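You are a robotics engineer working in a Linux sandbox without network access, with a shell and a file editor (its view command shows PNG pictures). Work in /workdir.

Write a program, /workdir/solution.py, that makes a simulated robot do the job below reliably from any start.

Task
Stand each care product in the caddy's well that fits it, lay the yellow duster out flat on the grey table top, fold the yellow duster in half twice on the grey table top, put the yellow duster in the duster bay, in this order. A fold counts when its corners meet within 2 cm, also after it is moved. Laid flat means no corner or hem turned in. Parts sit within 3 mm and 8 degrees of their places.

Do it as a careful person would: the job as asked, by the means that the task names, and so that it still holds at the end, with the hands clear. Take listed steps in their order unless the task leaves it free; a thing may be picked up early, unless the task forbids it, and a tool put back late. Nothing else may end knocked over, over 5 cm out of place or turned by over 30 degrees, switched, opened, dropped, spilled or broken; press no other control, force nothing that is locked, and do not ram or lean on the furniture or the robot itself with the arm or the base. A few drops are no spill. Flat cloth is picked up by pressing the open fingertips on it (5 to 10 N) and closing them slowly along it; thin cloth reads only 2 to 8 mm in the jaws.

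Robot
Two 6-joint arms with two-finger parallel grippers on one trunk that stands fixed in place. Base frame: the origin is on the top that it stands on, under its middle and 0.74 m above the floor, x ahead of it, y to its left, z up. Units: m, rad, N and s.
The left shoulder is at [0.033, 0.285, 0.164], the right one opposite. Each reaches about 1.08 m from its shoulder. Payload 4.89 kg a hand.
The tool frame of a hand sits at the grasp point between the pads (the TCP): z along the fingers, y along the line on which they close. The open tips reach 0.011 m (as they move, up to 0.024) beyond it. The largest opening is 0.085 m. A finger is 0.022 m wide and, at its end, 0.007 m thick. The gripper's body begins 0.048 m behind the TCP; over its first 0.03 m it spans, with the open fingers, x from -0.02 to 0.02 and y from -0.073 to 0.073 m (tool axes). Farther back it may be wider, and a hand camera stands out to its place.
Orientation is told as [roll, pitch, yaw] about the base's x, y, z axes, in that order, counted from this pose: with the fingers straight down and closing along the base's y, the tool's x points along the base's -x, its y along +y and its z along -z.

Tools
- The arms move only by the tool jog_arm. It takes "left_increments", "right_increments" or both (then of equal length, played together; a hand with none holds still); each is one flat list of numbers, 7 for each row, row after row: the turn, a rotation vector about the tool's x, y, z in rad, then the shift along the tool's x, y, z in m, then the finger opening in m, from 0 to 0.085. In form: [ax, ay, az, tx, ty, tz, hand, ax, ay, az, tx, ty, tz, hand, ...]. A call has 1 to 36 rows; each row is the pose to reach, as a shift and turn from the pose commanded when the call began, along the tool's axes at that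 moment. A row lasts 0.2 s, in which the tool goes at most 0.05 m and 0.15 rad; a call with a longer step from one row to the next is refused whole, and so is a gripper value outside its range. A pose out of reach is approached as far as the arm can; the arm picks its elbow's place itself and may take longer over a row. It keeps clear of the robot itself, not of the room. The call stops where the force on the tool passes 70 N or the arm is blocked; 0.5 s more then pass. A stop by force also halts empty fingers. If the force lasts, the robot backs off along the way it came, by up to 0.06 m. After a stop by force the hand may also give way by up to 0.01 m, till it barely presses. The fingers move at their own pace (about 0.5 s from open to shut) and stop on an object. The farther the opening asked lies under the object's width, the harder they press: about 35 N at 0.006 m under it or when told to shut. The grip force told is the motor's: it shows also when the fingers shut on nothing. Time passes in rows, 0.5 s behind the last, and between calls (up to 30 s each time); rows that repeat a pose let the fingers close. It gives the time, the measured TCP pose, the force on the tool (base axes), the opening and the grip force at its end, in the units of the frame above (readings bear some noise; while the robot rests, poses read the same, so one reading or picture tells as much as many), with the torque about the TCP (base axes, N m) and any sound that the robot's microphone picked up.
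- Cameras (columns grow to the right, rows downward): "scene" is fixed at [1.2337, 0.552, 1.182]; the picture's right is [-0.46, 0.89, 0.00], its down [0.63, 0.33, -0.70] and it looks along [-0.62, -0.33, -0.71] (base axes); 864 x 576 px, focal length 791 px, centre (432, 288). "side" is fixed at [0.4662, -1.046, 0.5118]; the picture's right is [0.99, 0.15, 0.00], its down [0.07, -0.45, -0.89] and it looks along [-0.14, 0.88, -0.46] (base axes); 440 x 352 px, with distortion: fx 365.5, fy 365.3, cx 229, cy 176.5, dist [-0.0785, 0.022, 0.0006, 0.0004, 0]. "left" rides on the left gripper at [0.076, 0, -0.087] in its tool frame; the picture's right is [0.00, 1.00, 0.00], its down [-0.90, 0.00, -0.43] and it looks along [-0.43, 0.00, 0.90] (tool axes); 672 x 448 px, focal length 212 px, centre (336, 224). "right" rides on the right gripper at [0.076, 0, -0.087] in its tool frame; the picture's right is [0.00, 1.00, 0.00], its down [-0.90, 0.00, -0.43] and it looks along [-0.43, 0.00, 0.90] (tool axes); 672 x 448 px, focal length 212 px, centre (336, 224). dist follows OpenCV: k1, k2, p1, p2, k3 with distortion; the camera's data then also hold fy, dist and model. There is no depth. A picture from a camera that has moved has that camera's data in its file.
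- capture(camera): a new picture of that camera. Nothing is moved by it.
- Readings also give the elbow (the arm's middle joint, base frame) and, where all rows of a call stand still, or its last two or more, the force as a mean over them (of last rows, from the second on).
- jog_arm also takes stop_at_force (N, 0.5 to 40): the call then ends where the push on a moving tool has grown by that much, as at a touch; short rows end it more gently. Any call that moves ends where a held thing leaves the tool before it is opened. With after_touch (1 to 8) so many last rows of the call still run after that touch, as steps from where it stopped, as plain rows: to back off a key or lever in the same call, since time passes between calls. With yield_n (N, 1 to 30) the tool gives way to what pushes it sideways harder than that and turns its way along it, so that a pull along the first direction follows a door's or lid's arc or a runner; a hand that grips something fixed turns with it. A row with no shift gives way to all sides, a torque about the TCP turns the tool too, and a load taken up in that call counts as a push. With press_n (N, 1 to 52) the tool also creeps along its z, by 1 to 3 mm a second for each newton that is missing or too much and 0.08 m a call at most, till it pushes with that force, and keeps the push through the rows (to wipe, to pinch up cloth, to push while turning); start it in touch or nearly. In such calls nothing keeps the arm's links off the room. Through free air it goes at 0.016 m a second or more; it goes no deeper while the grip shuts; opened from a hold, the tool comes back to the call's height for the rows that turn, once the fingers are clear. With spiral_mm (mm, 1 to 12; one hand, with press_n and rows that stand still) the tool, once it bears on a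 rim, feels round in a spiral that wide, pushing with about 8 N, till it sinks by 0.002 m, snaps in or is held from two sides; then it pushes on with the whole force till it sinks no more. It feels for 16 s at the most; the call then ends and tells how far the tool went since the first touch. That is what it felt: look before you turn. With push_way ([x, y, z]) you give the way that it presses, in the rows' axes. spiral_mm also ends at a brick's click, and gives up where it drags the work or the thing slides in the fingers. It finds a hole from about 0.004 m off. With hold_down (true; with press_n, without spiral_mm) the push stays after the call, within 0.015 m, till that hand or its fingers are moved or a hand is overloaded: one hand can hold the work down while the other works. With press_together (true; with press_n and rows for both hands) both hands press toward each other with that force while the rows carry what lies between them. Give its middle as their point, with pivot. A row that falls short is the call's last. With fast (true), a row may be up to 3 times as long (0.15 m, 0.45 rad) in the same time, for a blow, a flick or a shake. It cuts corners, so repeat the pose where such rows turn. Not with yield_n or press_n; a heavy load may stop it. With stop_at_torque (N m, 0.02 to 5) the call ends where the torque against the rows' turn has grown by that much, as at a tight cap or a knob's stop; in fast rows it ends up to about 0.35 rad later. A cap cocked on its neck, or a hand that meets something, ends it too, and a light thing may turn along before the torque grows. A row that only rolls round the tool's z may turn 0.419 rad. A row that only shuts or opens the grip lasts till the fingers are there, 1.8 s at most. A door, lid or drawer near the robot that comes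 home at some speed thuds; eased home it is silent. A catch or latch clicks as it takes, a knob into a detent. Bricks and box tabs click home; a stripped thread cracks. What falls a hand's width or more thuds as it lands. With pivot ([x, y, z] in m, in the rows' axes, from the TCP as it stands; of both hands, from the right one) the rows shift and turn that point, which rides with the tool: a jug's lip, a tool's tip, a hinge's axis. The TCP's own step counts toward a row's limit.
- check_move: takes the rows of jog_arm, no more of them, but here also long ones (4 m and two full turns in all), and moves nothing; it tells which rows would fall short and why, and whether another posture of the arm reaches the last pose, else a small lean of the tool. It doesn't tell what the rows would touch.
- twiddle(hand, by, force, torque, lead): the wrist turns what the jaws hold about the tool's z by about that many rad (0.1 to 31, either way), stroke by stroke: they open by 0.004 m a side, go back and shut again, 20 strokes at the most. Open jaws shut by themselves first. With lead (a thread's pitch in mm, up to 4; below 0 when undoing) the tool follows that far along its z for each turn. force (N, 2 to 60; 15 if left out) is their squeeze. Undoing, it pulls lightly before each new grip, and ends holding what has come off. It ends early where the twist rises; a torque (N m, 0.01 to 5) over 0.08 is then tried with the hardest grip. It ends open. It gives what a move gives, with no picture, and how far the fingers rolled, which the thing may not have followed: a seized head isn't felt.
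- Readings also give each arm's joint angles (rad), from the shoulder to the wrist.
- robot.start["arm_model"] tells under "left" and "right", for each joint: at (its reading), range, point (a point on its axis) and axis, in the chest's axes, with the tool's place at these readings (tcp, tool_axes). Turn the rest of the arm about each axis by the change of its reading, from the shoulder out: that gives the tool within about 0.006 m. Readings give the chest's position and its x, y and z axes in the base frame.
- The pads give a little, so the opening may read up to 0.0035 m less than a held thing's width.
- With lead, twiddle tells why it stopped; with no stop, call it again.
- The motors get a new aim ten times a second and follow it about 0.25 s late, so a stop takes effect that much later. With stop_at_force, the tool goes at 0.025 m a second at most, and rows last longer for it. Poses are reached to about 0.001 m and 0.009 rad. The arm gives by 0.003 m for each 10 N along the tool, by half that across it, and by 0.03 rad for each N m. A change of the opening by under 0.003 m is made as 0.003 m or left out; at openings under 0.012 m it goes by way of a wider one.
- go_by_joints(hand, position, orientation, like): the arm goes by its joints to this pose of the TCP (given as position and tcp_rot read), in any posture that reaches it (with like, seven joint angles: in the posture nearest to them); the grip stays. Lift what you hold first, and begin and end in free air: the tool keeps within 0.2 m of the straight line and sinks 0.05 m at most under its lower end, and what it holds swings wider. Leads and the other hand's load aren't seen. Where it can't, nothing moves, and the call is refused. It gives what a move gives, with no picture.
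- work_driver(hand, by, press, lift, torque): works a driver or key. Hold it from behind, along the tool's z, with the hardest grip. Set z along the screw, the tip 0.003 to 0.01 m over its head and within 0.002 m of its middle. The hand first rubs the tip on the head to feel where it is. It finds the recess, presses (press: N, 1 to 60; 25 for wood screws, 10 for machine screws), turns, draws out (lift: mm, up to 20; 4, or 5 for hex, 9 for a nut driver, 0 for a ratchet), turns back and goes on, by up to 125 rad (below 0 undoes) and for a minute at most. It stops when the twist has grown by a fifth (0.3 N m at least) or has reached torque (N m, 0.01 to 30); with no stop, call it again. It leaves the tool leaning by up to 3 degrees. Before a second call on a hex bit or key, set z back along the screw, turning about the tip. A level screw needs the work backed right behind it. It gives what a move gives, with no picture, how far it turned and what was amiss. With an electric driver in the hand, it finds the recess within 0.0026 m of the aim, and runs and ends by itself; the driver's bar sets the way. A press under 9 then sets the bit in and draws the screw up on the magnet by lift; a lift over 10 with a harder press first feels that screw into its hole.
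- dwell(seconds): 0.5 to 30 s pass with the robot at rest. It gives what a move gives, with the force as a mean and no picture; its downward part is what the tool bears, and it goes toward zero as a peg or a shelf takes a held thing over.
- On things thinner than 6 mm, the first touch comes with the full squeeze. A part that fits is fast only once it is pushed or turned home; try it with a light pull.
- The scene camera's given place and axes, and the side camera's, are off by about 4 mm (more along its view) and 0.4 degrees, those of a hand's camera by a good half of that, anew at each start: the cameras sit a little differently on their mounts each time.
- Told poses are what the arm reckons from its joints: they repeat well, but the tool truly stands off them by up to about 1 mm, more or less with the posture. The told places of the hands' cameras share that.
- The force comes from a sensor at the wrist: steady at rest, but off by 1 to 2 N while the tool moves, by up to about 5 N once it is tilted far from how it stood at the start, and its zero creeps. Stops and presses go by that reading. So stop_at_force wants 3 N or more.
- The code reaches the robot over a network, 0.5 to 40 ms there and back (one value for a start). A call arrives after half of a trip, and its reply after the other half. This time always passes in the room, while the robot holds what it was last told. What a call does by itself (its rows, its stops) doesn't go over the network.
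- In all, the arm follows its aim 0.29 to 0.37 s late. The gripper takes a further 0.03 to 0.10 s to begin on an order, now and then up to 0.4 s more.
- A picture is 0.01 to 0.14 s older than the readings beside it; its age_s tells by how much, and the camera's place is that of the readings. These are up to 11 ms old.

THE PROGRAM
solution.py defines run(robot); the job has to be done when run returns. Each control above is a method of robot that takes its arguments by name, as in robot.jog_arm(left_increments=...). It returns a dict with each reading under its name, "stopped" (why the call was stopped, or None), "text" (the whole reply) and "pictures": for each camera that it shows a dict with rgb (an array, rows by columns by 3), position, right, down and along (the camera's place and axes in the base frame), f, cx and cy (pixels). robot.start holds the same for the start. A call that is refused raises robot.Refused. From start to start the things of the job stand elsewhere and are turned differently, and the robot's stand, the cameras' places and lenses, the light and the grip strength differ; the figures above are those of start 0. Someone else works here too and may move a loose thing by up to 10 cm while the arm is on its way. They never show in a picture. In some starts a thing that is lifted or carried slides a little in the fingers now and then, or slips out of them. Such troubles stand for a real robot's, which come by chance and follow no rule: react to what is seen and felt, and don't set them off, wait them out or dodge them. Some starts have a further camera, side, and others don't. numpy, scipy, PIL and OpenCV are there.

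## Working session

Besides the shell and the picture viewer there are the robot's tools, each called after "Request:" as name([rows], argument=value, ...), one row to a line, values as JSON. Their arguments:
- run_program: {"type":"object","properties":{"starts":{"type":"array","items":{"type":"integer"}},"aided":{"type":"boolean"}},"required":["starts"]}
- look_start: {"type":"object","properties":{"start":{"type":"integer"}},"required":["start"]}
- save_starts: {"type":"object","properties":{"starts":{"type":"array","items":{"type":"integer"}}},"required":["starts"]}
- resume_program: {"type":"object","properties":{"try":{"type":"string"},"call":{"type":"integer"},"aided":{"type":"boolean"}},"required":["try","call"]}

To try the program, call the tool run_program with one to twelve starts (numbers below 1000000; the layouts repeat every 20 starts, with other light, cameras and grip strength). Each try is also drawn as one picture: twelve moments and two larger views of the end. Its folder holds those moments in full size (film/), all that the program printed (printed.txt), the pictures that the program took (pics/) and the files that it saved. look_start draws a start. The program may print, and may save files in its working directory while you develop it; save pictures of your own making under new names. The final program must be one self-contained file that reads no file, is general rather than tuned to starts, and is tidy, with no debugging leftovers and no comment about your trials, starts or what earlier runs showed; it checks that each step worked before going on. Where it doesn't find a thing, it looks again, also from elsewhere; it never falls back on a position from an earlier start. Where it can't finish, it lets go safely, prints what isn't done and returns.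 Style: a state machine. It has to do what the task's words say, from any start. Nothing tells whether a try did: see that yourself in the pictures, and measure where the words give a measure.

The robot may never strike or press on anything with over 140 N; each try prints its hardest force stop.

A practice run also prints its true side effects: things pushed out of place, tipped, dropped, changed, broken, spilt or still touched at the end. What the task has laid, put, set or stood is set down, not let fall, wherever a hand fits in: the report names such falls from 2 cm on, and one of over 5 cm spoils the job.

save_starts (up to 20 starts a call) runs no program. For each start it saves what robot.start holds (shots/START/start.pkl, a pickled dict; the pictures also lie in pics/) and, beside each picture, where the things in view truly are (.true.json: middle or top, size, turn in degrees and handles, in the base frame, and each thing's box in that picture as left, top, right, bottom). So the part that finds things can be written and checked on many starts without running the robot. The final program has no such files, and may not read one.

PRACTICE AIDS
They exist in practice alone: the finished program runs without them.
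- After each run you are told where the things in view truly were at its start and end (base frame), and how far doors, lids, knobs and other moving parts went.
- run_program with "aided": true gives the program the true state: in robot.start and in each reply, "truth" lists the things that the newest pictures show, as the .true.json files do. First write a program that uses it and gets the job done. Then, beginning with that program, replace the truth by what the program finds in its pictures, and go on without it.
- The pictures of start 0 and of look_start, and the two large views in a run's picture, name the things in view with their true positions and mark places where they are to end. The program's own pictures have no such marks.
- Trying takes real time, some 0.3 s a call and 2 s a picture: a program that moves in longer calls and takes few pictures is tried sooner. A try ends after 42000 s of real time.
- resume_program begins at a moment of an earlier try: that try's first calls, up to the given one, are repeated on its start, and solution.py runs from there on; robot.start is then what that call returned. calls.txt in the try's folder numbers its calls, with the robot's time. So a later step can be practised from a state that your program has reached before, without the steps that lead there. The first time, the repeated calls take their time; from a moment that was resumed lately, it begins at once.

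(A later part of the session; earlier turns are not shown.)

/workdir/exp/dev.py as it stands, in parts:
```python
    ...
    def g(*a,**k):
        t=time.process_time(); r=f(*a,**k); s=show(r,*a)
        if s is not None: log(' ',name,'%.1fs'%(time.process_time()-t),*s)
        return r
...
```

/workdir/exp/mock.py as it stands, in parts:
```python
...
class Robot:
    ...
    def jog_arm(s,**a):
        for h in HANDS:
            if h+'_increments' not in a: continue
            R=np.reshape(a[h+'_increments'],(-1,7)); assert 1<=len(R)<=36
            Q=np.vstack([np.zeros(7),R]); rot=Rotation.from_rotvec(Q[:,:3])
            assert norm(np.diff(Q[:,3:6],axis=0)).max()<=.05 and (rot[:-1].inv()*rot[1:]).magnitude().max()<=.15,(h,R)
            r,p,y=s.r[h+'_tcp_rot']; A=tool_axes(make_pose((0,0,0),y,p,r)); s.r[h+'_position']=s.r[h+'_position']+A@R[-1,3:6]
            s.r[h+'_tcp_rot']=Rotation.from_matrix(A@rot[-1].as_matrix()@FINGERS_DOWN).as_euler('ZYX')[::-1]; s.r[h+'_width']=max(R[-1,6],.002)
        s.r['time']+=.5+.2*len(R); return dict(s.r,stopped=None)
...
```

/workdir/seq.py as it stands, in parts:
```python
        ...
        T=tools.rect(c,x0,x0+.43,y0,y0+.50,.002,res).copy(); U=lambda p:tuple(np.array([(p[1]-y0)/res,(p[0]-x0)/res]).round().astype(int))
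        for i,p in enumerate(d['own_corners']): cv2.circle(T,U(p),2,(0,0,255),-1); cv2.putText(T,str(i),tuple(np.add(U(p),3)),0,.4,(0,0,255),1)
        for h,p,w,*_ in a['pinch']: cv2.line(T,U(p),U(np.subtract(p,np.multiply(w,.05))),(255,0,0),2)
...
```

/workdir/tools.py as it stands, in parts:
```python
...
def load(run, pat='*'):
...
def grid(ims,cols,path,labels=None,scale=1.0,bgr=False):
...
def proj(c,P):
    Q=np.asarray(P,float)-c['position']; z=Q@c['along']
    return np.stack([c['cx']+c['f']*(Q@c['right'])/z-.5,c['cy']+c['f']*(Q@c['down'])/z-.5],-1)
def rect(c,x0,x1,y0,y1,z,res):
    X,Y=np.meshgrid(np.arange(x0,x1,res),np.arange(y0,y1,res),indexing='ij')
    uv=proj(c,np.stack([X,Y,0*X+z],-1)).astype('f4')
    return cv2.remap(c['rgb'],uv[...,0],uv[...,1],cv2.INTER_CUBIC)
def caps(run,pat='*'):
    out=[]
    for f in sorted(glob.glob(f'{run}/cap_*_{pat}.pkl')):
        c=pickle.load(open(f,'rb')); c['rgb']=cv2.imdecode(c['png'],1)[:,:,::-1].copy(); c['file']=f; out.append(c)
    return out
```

View /workdir/v/g.png

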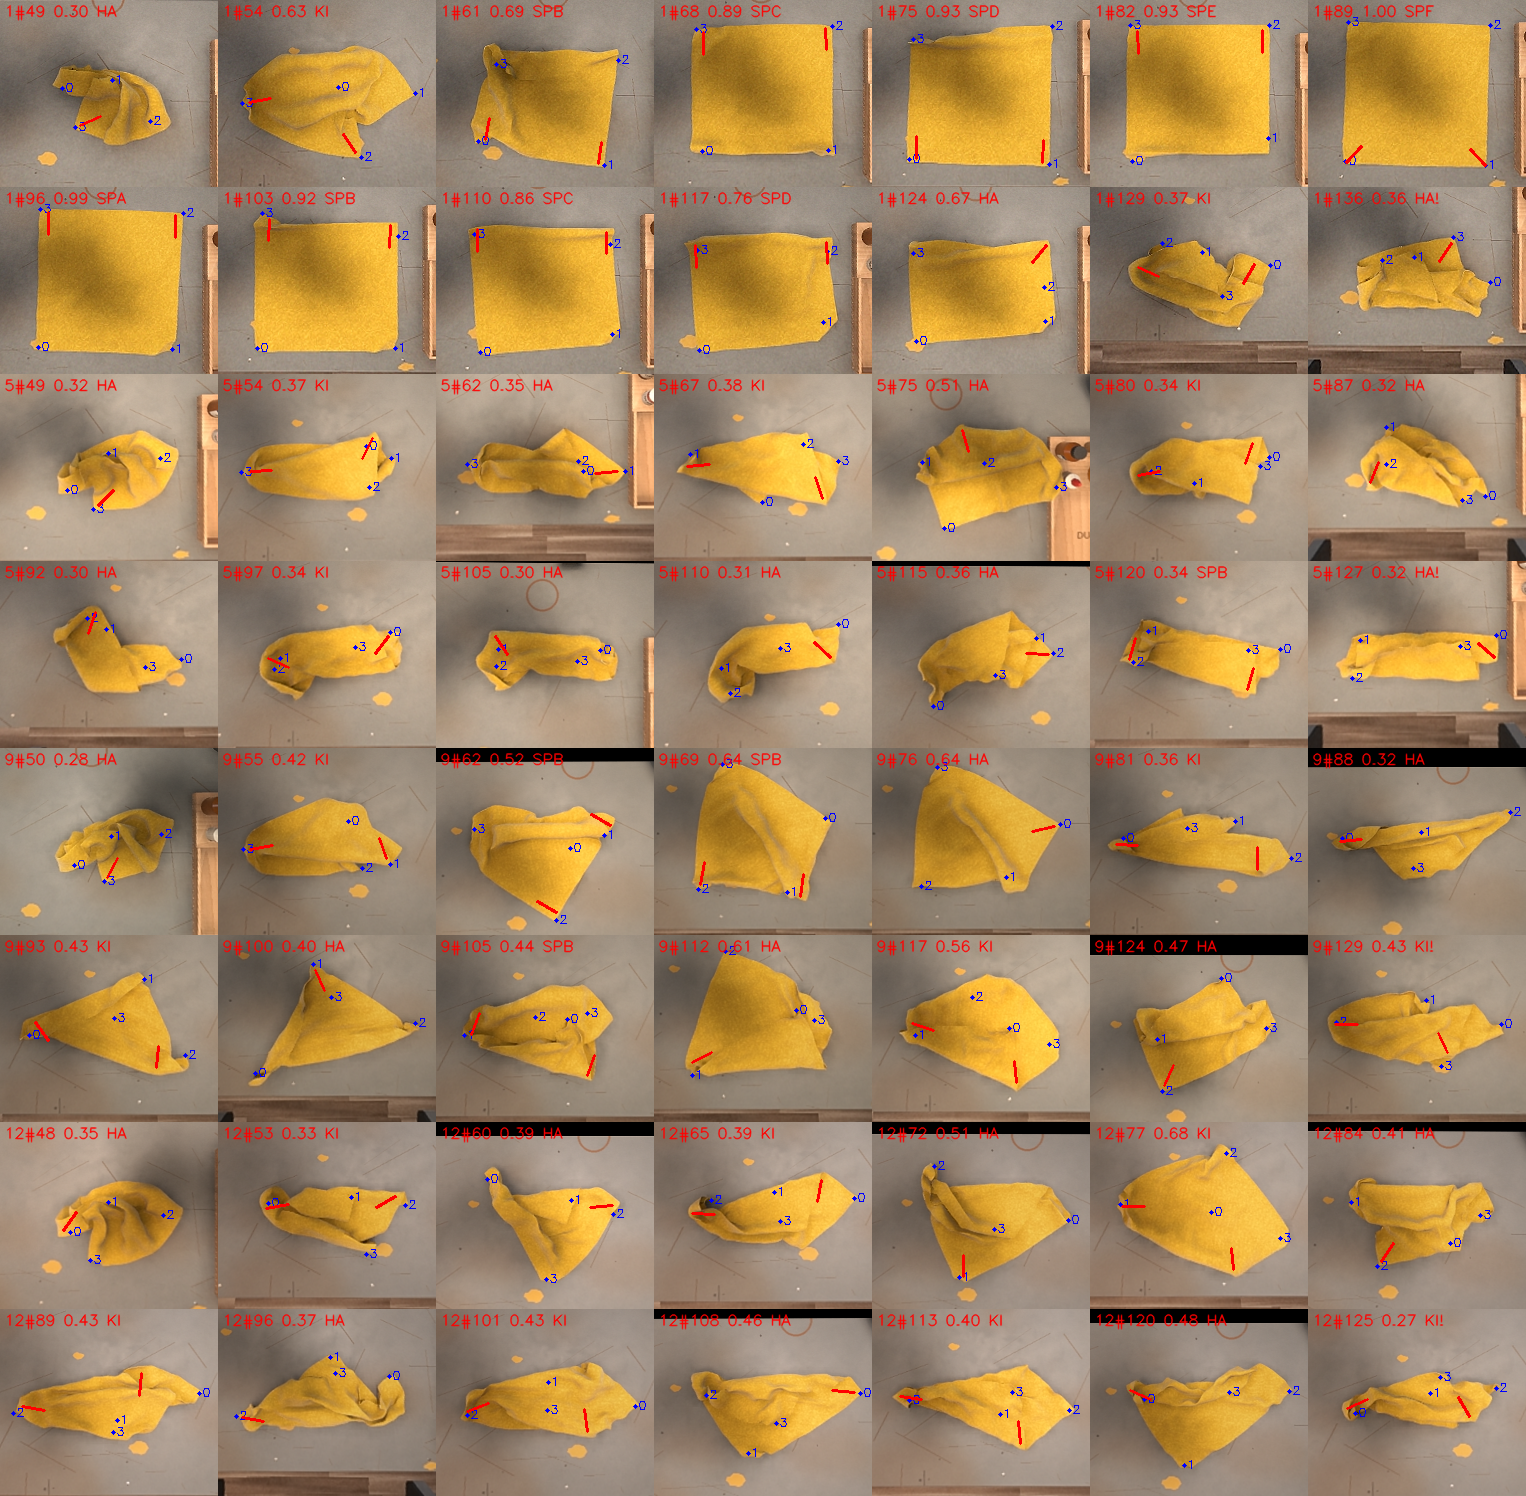

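```bash
cd /workdir; which gcc cc g++ clang tcc rustc go node; python3 -m pip list 2>/dev/null | head -40; python3 - <<'E'
import tools,cv2,numpy as np
ims=[];lab=[]
for run,n in (('9',62),('12',72),('5',54),('1',54),('9',112),('12',84)):
    c=[c for c in tools.caps('runs/008_start'+run,'inspect') if '_%03d_'%n in c['file']][0]; m=np.array(c['truth']['yellow duster']['centre'])
    T=tools.rect(c,m[0]-.17,m[0]+.19,m[1]-.23,m[1]+.23,.002,.0009); ims.append(T); lab.append(run+'#%d'%n)
tools.grid(ims,3,'v/g.png',lab)
E
```

```text
which: no gcc in (/usr/local/sbin:/usr/local/bin:/usr/sbin:/usr/bin:/sbin:/bin)
which: no cc in (/usr/local/sbin:/usr/local/bin:/usr/sbin:/usr/bin:/sbin:/bin)
which: no g++ in (/usr/local/sbin:/usr/local/bin:/usr/sbin:/usr/bin:/sbin:/bin)
which: no clang in (/usr/local/sbin:/usr/local/bin:/usr/sbin:/usr/bin:/sbin:/bin)
which: no tcc in (/usr/local/sbin:/usr/local/bin:/usr/sbin:/usr/bin:/sbin:/bin)
which: no rustc in (/usr/local/sbin:/usr/local/bin:/usr/sbin:/usr/bin:/sbin:/bin)
which: no go in (/usr/local/sbin:/usr/local/bin:/usr/sbin:/usr/bin:/sbin:/bin)
which: no node in (/usr/local/sbin:/usr/local/bin:/usr/sbin:/usr/bin:/sbin:/bin)
```

View /workdir/v/g.png

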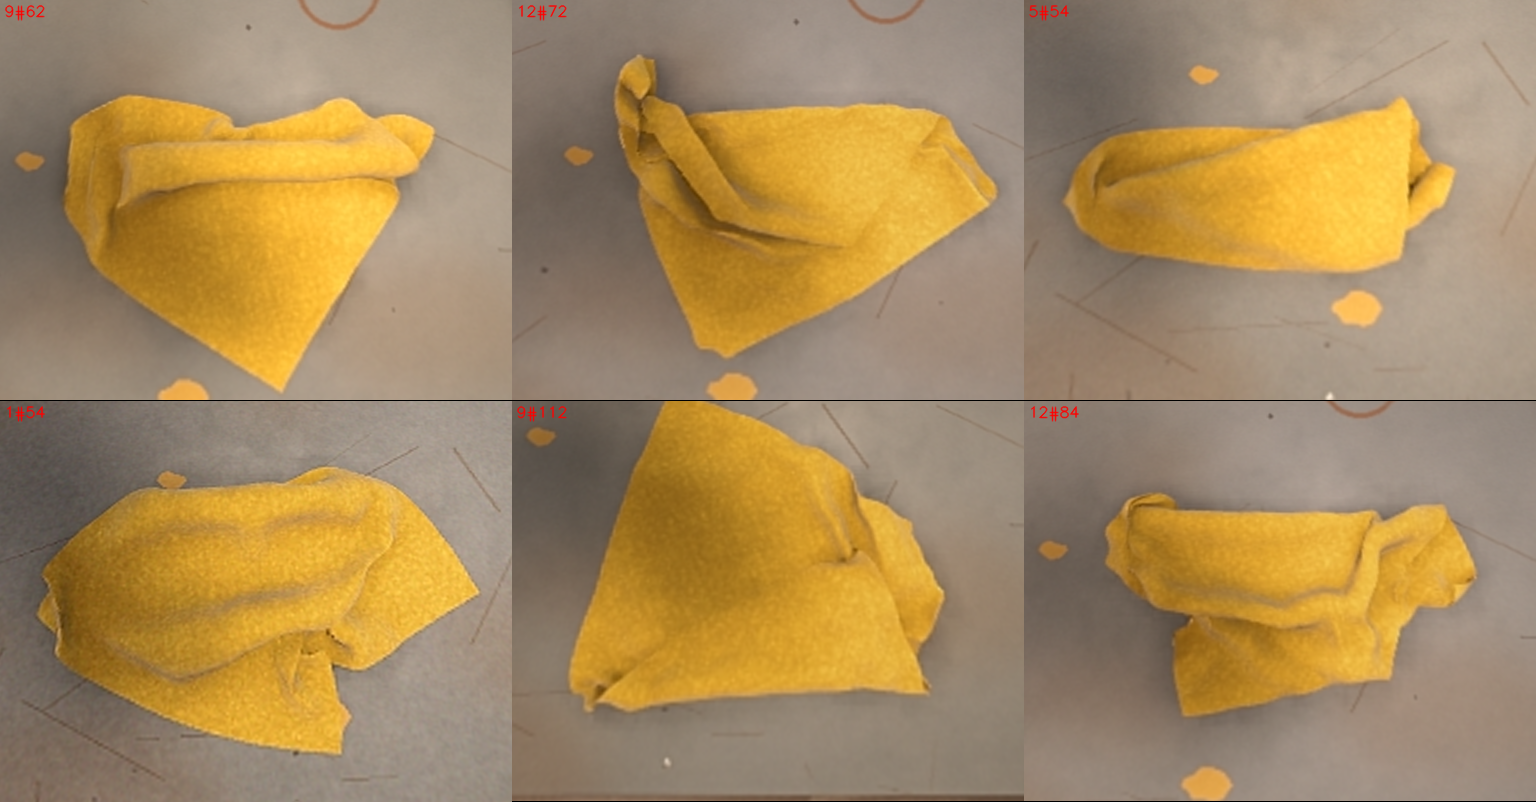

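```bash
cd /workdir; python3 seq.py 008 0,3,7,14 0 14 0.0023 7; cp v/g.png v/a.png; python3 seq.py 008 6,11,17,19 0 14 0.0023 7
```

```text
(no output)
```

View /workdir/v/a.png

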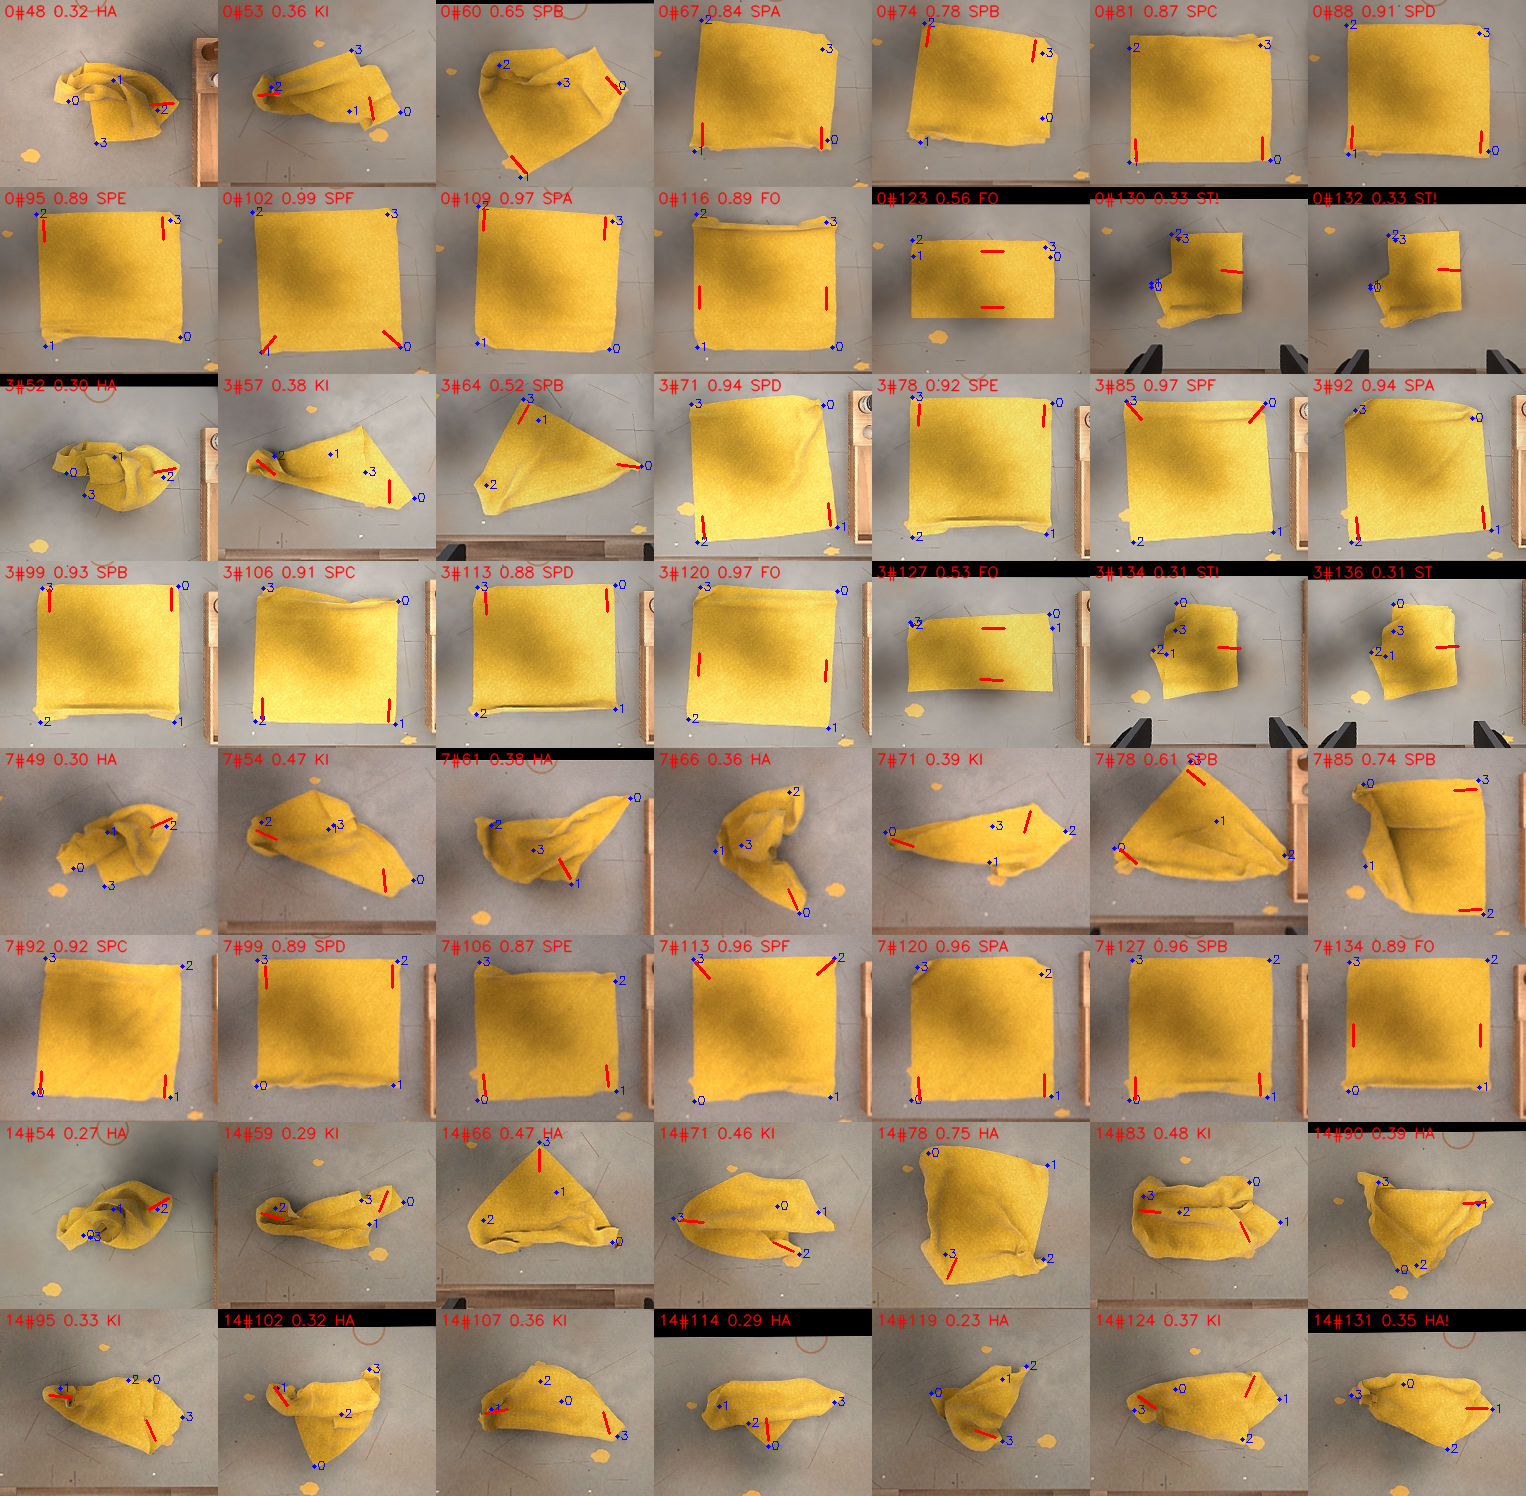

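View /workdir/v/g.png

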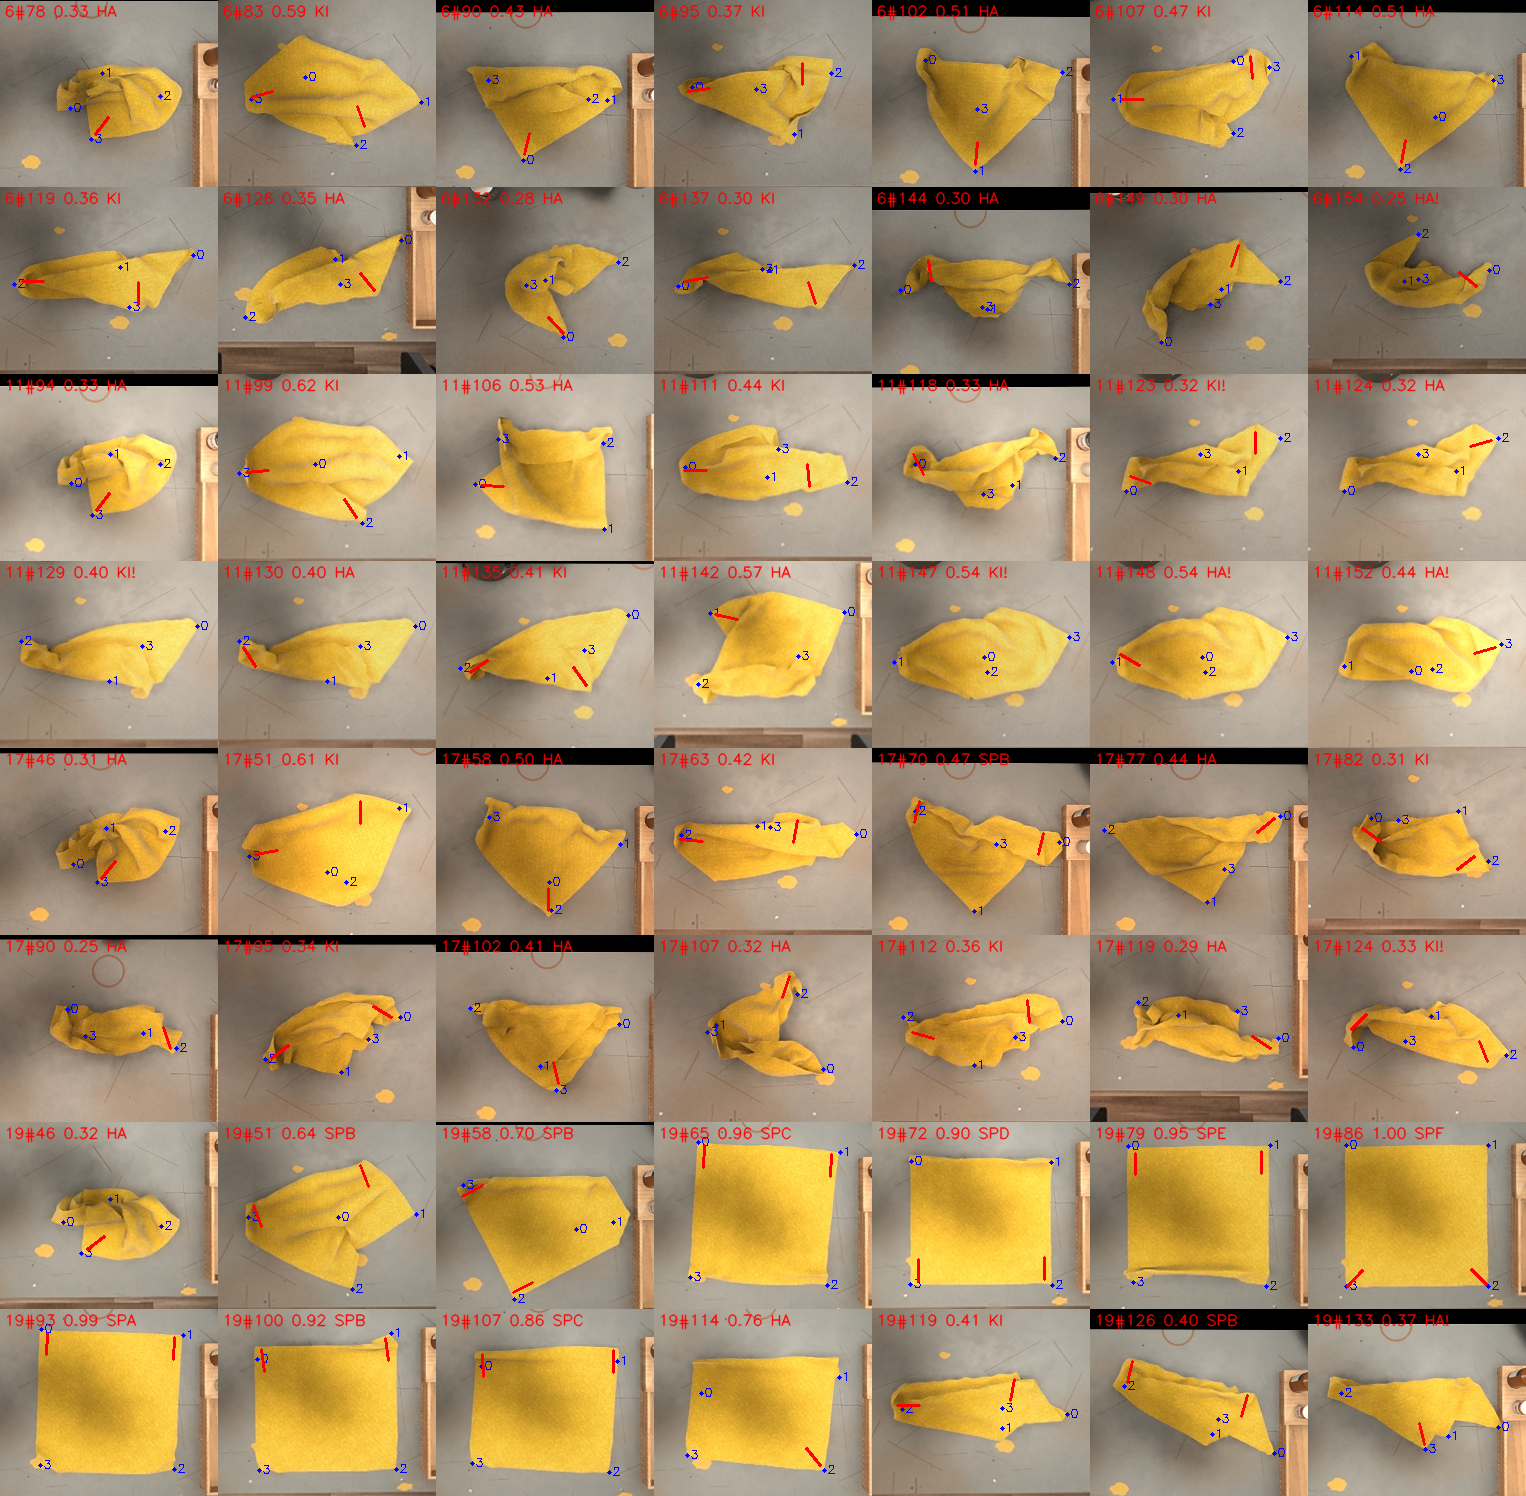

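```bash
cd /workdir; cat > caps.py <<'E'
"""caps.py cols scale run:a-b ... : captures with true duster corners"""
import sys,glob,tools,cv2,numpy as np,pickle
ims=[];lab=[]
for spec in sys.argv[3:]:
    run,rng=spec.split(':'); ns=[n for r in rng.split(',') for n in range(int(r.split('-')[0]),int(r.split('-')[-1])+1)]
    for n in ns:
      for f in glob.glob('runs/%s/cap_%03d_*.pkl'%(run.replace('_','_start'),n)):
        c=pickle.load(open(f,'rb')); im=cv2.imdecode(c['png'],1)[:,:,::-1].copy(); d=c['truth'].get('yellow duster'); s=float(sys.argv[2])
        if c['cam']=='scene': m=tools.proj(c,np.add(d['centre'],(0,0,.02))); k=1.15
        elif 'inspect' in c['tag']: m=tools.proj(c,d['centre']); k=1.0
        else: m=np.array([336,215]); k=.8
        k*=s; W,H=int(300*s),int(230*s); A=np.array([[k,0,W/2-k*m[0]],[0,k,H/2-k*m[1]]]); im=cv2.warpAffine(im,A,(W,H),flags=cv2.INTER_CUBIC)
        for i,p in enumerate(d['own_corners']):
            if (np.array(p)-c['position'])@c['along']>0.01:
                u=(A@np.r_[tools.proj(c,p),1]).round().astype(int); cv2.circle(im,tuple(u),2,(0,0,255),-1); cv2.putText(im,str(i),tuple(u+3),0,.45,(0,0,255),1)
        ims.append(im); lab.append('%s#%d %s %s'%(run[4:],n,c['tag'],c['cam'][0]))
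tools.grid(ims,int(sys.argv[1]),'v/g.png',lab,1)
E
python3 caps.py 5 1 008_0:123-132 008_3:127-136 008_7:141-150; grep -A45 "STATE FOLD" runs/008_start0/log.txt | tail -52 | grep -v " cap " | cut -c1-230
```

```text
[473.4 c293] STATE INSPECT
[476.9 c294]   jog 13   l [0.5014, 0.4996, 0.3996, 0.002, -0.002, -0.002] w 0.0853 F [0.1, -0.5, 0.2] r [0.4069, -0.0009, 0.3082, -0.004, -0.009, 0.003] w 0.0853 F [-0.6, 0.0, -1.5]
[476.9 c295]   find 0.4s area 0.580 cut 0.00 sides [179.0, 331.0, 178.0, 328.0] dent 14 corners [[[0.265, -0.161], 94], [[0.444, -0.164], 90], [[0.446, 0.166], 90], [[0.283, 0.167], 118], [[0.268, 0.15], 124]] TRUE 0.56 0.008 [[0.
[476.9 c295] FOLDED? 1 False
[476.9 c295] STATE FOLD
[476.9 c295]   best_plan 0.1s [[left, [0.4194, 0.0015], [0.0021, -1.0], 0.35, [0.4278, 0.0016, 0.0267, 0.0021, 0.35, -0.0], [0.4452, 0.0688, 0.0306, 0.0, 0.35, -0.6]], [right, [0.2908, 0.0013], [0.0021, -1.0], -0.35, [0.2824, 0.00
[481.1 c296]   jog 14   l [0.4275, 0.0012, 0.0949, 0.005, 0.353, 0.009] w 0.0504 F [-0.1, -0.4, 0.6] r [0.2815, 0.0011, 0.096, -0.003, -0.351, 0.003] w 0.05 F [-0.9, -0.6, -1.8]
[482.6 c298]   jog 2   l [0.4271, 0.002, 0.0254, 0.005, 0.353, 0.004] w 0.0504 F [-0.3, -0.2, 0.4] r [0.2831, 0.0006, 0.026, -0.002, -0.349, 0.003] w 0.05 F [-0.6, -0.5, -1.8]
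[495.7 c299]   jog 11 {'press_n': 7.0}  l [0.4269, 0.0018, 0.0265, 0.007, 0.351, 0.005] w 0.0067 F [-0.1, 1.9, 8.7] r [0.2835, 0.0015, 0.0275, 0.002, -0.354, 0.004] w 0.0023 F [-0.8, -0.7, 0.8]
[498.4 c300]   jog 10   l [0.4473, -0.1852, 0.2, 0.005, 0.354, 0.007] w 0.0057 F [-2.3, 0.2, 0.0] r [0.298, -0.1858, 0.1997, 0.002, -0.356, 0.004] w 0.0023 F [1.2, 0.6, -2.1]
[501.5 c302]   jog 12   l [0.4451, 0.069, 0.03, 0.004, 0.353, -0.6] w 0.0053 F [-0.8, -0.8, -0.3] r [0.3003, 0.0684, 0.0295, 0.0, -0.354, -0.594] w 0.0023 F [0.7, 0.2, -1.9]
[503.6 c305]   jog 5   l [0.4451, 0.0688, 0.0301, 0.004, 0.354, -0.599] w 0.0204 F [0.1, -1.2, 0.2] r [0.3002, 0.0681, 0.0298, 0.0, -0.354, -0.594] w 0.0199 F [0.2, -0.4, 0.5]
[504.8 c306]   jog 3   l [0.4673, 0.1148, 0.0924, 0.004, 0.354, -0.599] w 0.0204 F [-0.2, -0.9, -1.1] r [0.2771, 0.1134, 0.0921, 0.0, -0.354, -0.592] w 0.0204 F [0.0, 0.1, -2.1]
[504.8 c308] STATE INSPECT
[508.1 c309]   jog 6   r [0.3997, 0.0175, 0.2289, 0.0, -0.004, 0.005] w 0.0853 F [-0.9, 0.6, -1.7]
[511.0 c310]   jog 11   l [0.5004, 0.4995, 0.4004, 0.002, 0.005, 0.003] w 0.0853 F [-0.2, -0.5, 0.2]
[511.0 c311]   find 1.7s area 0.346 cut 0.00 sides [187.0, 192.0, 185.0, 198.0] dent 23 corners [[[0.287, -0.091], 96], [[0.402, -0.135], 100], [[0.501, -0.078], 111], [[0.469, 0.071], 95], [[0.282, 0.072], 88]] TRUE 0.33 0.034 [[
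[511.0 c311] FOLDED? 2 False
[511.0 c311] STATE STOW
[511.0 c311]   best_plan 0.0s [[left, [0.3681, 0.0272], [-0.0929, -0.9957], 0.0, [0.3681, 0.0272, 0.0244, -0.0931, 0.0, -0.0], [0.4412, 0.419, 0.0374, -0.0031, 0.0, -0.0]]]
[515.0 c312]   jog 13   l [0.3695, 0.0467, 0.0941, -0.089, 0.005, 0.009] w 0.0403 F [0.1, 0.2, 0.3] r [0.4977, -0.502, 0.3977, -0.0, -0.005, 0.005] w 0.0853 F [-0.8, 0.1, -1.8]
[516.4 c314]   jog 2   l [0.37, 0.0477, 0.0259, -0.089, 0.005, 0.005] w 0.0403 F [0.0, -0.3, 0.9]
[519.3 c315]   jog 11 {'press_n': 7.0}  l [0.3684, 0.0277, 0.026, -0.09, -0.004, 0.0] w 0.0004 F [0.5, 2.7, 7.4]
[519.3 c315] PRINT stow: the duster was not pinched
[519.3 c315] STATE RECOVER_DUSTER
[521.3 c316]   jog 1   l [0.3683, 0.0277, 0.0266, -0.089, -0.004, 0.002] w 0.0399 F [0.1, 0.3, -0.1]
[522.6 c317]   jog 3   l [0.3686, 0.0273, 0.1393, -0.089, 0.004, 0.0] w 0.0399 F [0.0, -0.1, -0.5]
[522.6 c317] STATE INSPECT
[526.8 c318]   jog 13   l [0.5001, 0.4993, 0.4001, -0.0, 0.005, 0.003] w 0.0853 F [-0.2, -0.2, 0.2] r [0.4128, -0.0209, 0.2282, -0.0, -0.005, 0.003] w 0.0853 F [-0.6, 0.3, -1.5]
[526.8 c319]   find 0.4s area 0.343 cut 0.00 sides [201.0, 187.0, 179.0, 197.0] dent 28 corners [[[0.29, -0.106], 96], [[0.406, -0.145], 102], [[0.474, -0.114], 155], [[0.5, -0.077], 118], [[0.463, 0.065], 93], [[0.28, 0.058], 88]
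[526.8 c319] FOLDED? 2 False
[526.8 c319] STATE STOW
[526.8 c319]   best_plan 0.0s [[left, [0.367, 0.0149], [-0.0494, -0.9988], 0.0, [0.367, 0.0149, 0.0244, -0.0494, 0.0, -0.0], [0.4412, 0.419, 0.0374, -0.0031, 0.0, -0.0]]]
[531.7 c320]   jog 13   l [0.3672, 0.0348, 0.0941, -0.045, 0.003, 0.002] w 0.0403 F [-0.1, 0.6, 0.4] r [0.4979, -0.501, 0.3969, 0.0, -0.005, 0.003] w 0.0853 F [-0.9, 0.6, -1.4]
[533.2 c322]   jog 2   l [0.3672, 0.0348, 0.0258, -0.045, 0.005, 0.002] w 0.0403 F [0.1, -0.1, 0.8]
[536.1 c323]   jog 11 {'press_n': 7.0}  l [0.3667, 0.015, 0.0259, -0.047, -0.004, 0.002] w 0.0017 F [-0.1, 2.0, 5.6]
[537.4 c324]   jog 3   l [0.374, 0.0645, 0.0836, -0.264, 0.0, -0.002] w 0.0 F [-0.3, -0.1, -0.1]
[537.4 c324] PRINT stow: the duster has slipped
[537.4 c324] STATE RECOVER_DUSTER
[538.5 c325]   jog 1   l [0.3741, 0.0644, 0.0837, -0.265, 0.005, 0.003] w 0.0399 F [0.0, -0.3, -0.1]
```

View /workdir/v/g.png

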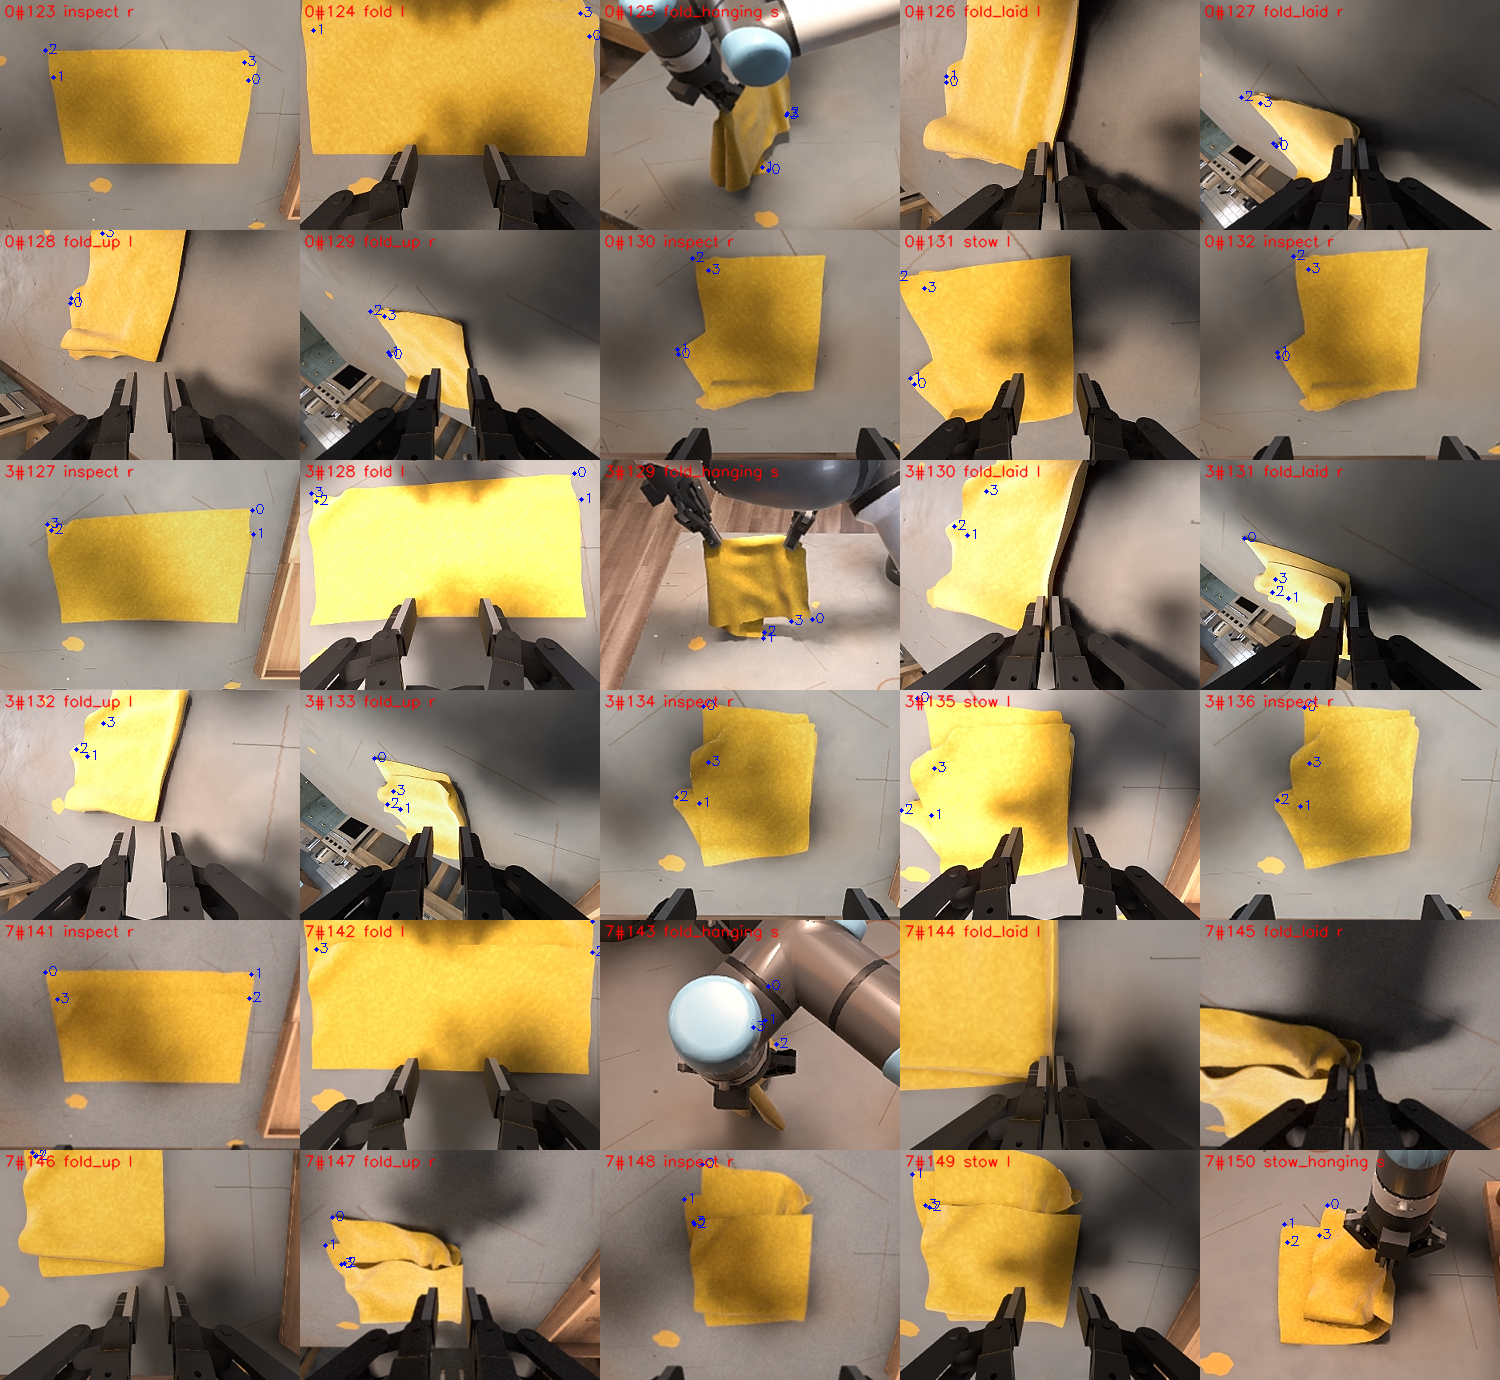

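```bash
cd /workdir; for s in 3 7; do echo == $s; grep -A200 "STATE FOLD" runs/008_start$s/log.txt | grep "press_n" | cut -c1-220; done; echo; grep -A22 "VARIANT E" runs/008_start1/log.txt | cut -c1-215; head -3 runs/008_start1/calls.txt; grep -n "" runs/008_start1/calls.txt | sed -n '222,232p' | cut -c1-120; for s in 0 1 3 5 6 7 9 11 12 14 17 19; do echo -n "$s: "; grep -m1 "STATE INSPECT" runs/008_start$s/log.txt; done
```

```text
== 3
[499.3 c298]   jog 11 {'press_n': 7.0}  l [0.3935, 0.1347, 0.0254, 1.515, 0.004, -0.002] w 0.0025 F [0.5, -2.0, 5.7] r [0.3779, -0.1572, 0.0266, 1.52, 0.003, -0.002] w 0.0073 F [0.5, -0.3, 7.3]
[527.1 c313]   jog 11 {'press_n': 7.0}  l [0.4237, -0.0005, 0.0277, -0.03, 0.457, 0.0] w 0.0064 F [-1.0, 1.4, 8.0] r [0.288, 0.0027, 0.0267, -0.03, -0.451, -0.002] w 0.0084 F [-0.7, -2.5, 6.5]
[552.7 c329]   jog 11 {'press_n': 7.0}  l [0.3739, 0.0263, 0.0265, -0.007, 0.002, 0.002] w 0.0 F [-0.4, 2.5, 7.3]
[568.4 c337]   jog 11 {'press_n': 7.0}  l [0.3705, 0.0206, 0.0269, 0.061, 0.007, 0.003] w 0.0031 F [-0.5, 1.8, 6.3]
== 7
[551.5 c331]   jog 11 {'press_n': 7.0}  l [0.3494, 0.15, 0.0254, 1.567, 0.003, -0.004] w 0.0025 F [-7.5, 3.7, 30.3] r [0.3491, -0.1434, 0.0256, 1.567, 0.007, 0.005] w 0.0025 F [-6.8, -3.8, 32.8]
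[581.9 c346]   jog 11 {'press_n': 7.0}  l [0.4295, 0.0001, 0.028, 0.019, 0.346, 0.005] w 0.006 F [-2.4, 1.2, 8.5] r [0.2894, -0.0035, 0.0279, 0.021, -0.349, 0.0] w 0.006 F [2.7, 0.5, 7.9]
[603.5 c361]   jog 11 {'press_n': 7.0}  l [0.3698, 0.0243, 0.0277, 0.11, -0.007, 0.002] w 0.004 F [-0.2, 2.8, 6.7]
[620.0 c374]   jog 11 {'press_n': 7.0}  l [0.4344, 0.3335, 0.034, -0.108, -0.007, 0.004] w 0.006 F [0.1, 3.4, 7.0]

[336.9 c207] VARIANT E True
[336.9 c207]   best_plan 0.0s [[left, [0.2601, 0.0943], [1.0, 0.0063], 0.0, [0.2601, 0.0943, 0.0244, 1.5771, 0.0, -0.0], [0.278, 0.0948, 0.0404, 1.5708, 0.0, -0.0]], [right, [0.2619, -0.1926], [1.0, 0.0063], 0.0, [0
[340.8 c208]   jog 13   l [0.2348, 0.0938, 0.0953, 1.581, -0.002, 0.002] w 0.05 F [0.3, 0.0, 0.3] r [0.2371, -0.1927, 0.0953, -1.566, 0.0, 0.004] w 0.0504 F [0.4, 0.4, 0.4]
[340.8 c209]   cap 83 left spread
[342.2 c210]   jog 2   l [0.2351, 0.094, 0.0251, 1.579, 0.002, 0.004] w 0.05 F [-0.1, -0.6, 0.7] r [0.2368, -0.1928, 0.0244, -1.564, -0.002, 0.0] w 0.0504 F [0.1, 0.1, 0.7]
[345.1 c211]   jog 11 {'press_n': 7.0}  l [0.2604, 0.094, 0.0261, 1.581, 0.005, 0.004] w 0.0024 F [-0.4, -0.9, 2.5] r [0.262, -0.1929, 0.0255, -1.562, -0.003, 0.002] w 0.0024 F [-5.5, -0.1, 21.6]
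[348.7 c212]   jog 15   l [0.6383, 0.097, 0.3223, 1.571, 0.0, 0.0] w 0.0024 F [-0.4, -0.3, 0.3] r [0.637, -0.1937, 0.3248, -1.571, -0.004, 0.0] w 0.0024 F [-0.6, 0.0, 0.0]
[348.7 c213]   cap 84 scene spread_hanging
[352.9 c214]   jog 17   l [0.2776, 0.095, 0.0411, 1.573, 0.002, -0.002] w 0.0024 F [0.3, 0.0, 0.4] r [0.2776, -0.1951, 0.042, -1.571, -0.004, 0.002] w 0.0024 F [0.1, 0.1, 0.9]
[352.9 c215]   cap 85 left spread_laid
[352.9 c216]   cap 86 right spread_laid
[354.2 c217]   jog 3   l [0.2934, 0.0951, 0.0278, 1.573, 0.0, 0.0] w 0.0024 F [-0.1, -0.2, 0.8] r [0.294, -0.1951, 0.0285, -1.571, -0.004, 0.0] w 0.0024 F [-0.4, -0.3, 0.7]
[356.1 c218]   jog 6 {'press_n': 3}  l [0.2715, 0.0943, 0.0262, 1.573, 0.0, -0.002] w 0.0024 F [0.8, -0.2, 0.9] r [0.2722, -0.1951, 0.0263, -1.571, -0.004, 0.002] w 0.0024 F [0.4, 0.2, 1.0]
[358.5 c219]   jog 9 {'press_n': 3}  l [0.2462, 0.0944, 0.022, 1.572, 0.0, -0.007] w 0.0524 F [1.3, -0.2, 3.1] r [0.2465, -0.1949, 0.0221, -1.573, -0.004, 0.004] w 0.0528 F [1.4, 0.2, 4.7]
[359.8 c220]   jog 3   l [0.2457, 0.0951, 0.1005, 1.573, 0.002, -0.002] w 0.052 F [0.0, -0.2, -0.2] r [0.2457, -0.1954, 0.1005, -1.573, -0.004, 0.004] w 0.0524 F [0.1, 0.3, 0.4]
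[359.8 c221]   cap 87 left spread_up
[359.8 c222]   cap 88 right spread_up
[359.8 c222] STATE INSPECT
[363.3 c223]   jog 13   l [0.4981, 0.5027, 0.3973, 0.005, 0.002, -0.007] w 0.0853 F [-0.3, -0.1, 0.0] r [0.3791, -0.0494, 0.3869, 0.002, -0.007, -0.007] w 0.0853 F [-0.5, 0.0, 0.2]
[363.3 c224]   cap 89 right inspect
[363.3 c224]   find 0.4s area 1.053 cut 0.00 sides [326.0, 330.0, 327.0, 326.0] dent 6 corners [[[0.216, -0.21], 96], [[0.541, -0.221], 93], [[0.547, 0.106], 93], [[0.225, 0.114], 95]] TRUE 1.0 0.009 [[0.536, -0.219
[363.3 c224] FLAT? True after E
[363.3 c224]   next_to_unfold 0.0s SPREAD [0.8015, 0.9598, 1.0729]
1 4.5 s jog_arm
2 4.7 s capture
3 5.3 s capture
222:222 359.9 s capture
223:223 363.3 s jog_arm
224:224 363.6 s capture
225:225 368.0 s jog_arm
226:226 368.2 s capture
227:227 369.4 s jog_arm
228:228 372.2 s jog_arm
229:229 377.2 s jog_arm
230:230 377.2 s capture
231:231 381.6 s jog_arm
232:232 381.6 s capture
0: [210.6 c126] STATE INSPECT
1: [218.9 c132] STATE INSPECT
3: [239.0 c142] STATE INSPECT
5: [218.8 c133] STATE INSPECT
6: [502.9 c188] STATE INSPECT
7: [222.2 c133] STATE INSPECT
9: [219.9 c132] STATE INSPECT
11: [531.9 c236] STATE INSPECT
12: [211.5 c130] STATE INSPECT
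14: [238.5 c145] STATE INSPECT
17: [226.4 c126] STATE INSPECT
19: [216.3 c128] STATE INSPECT
```

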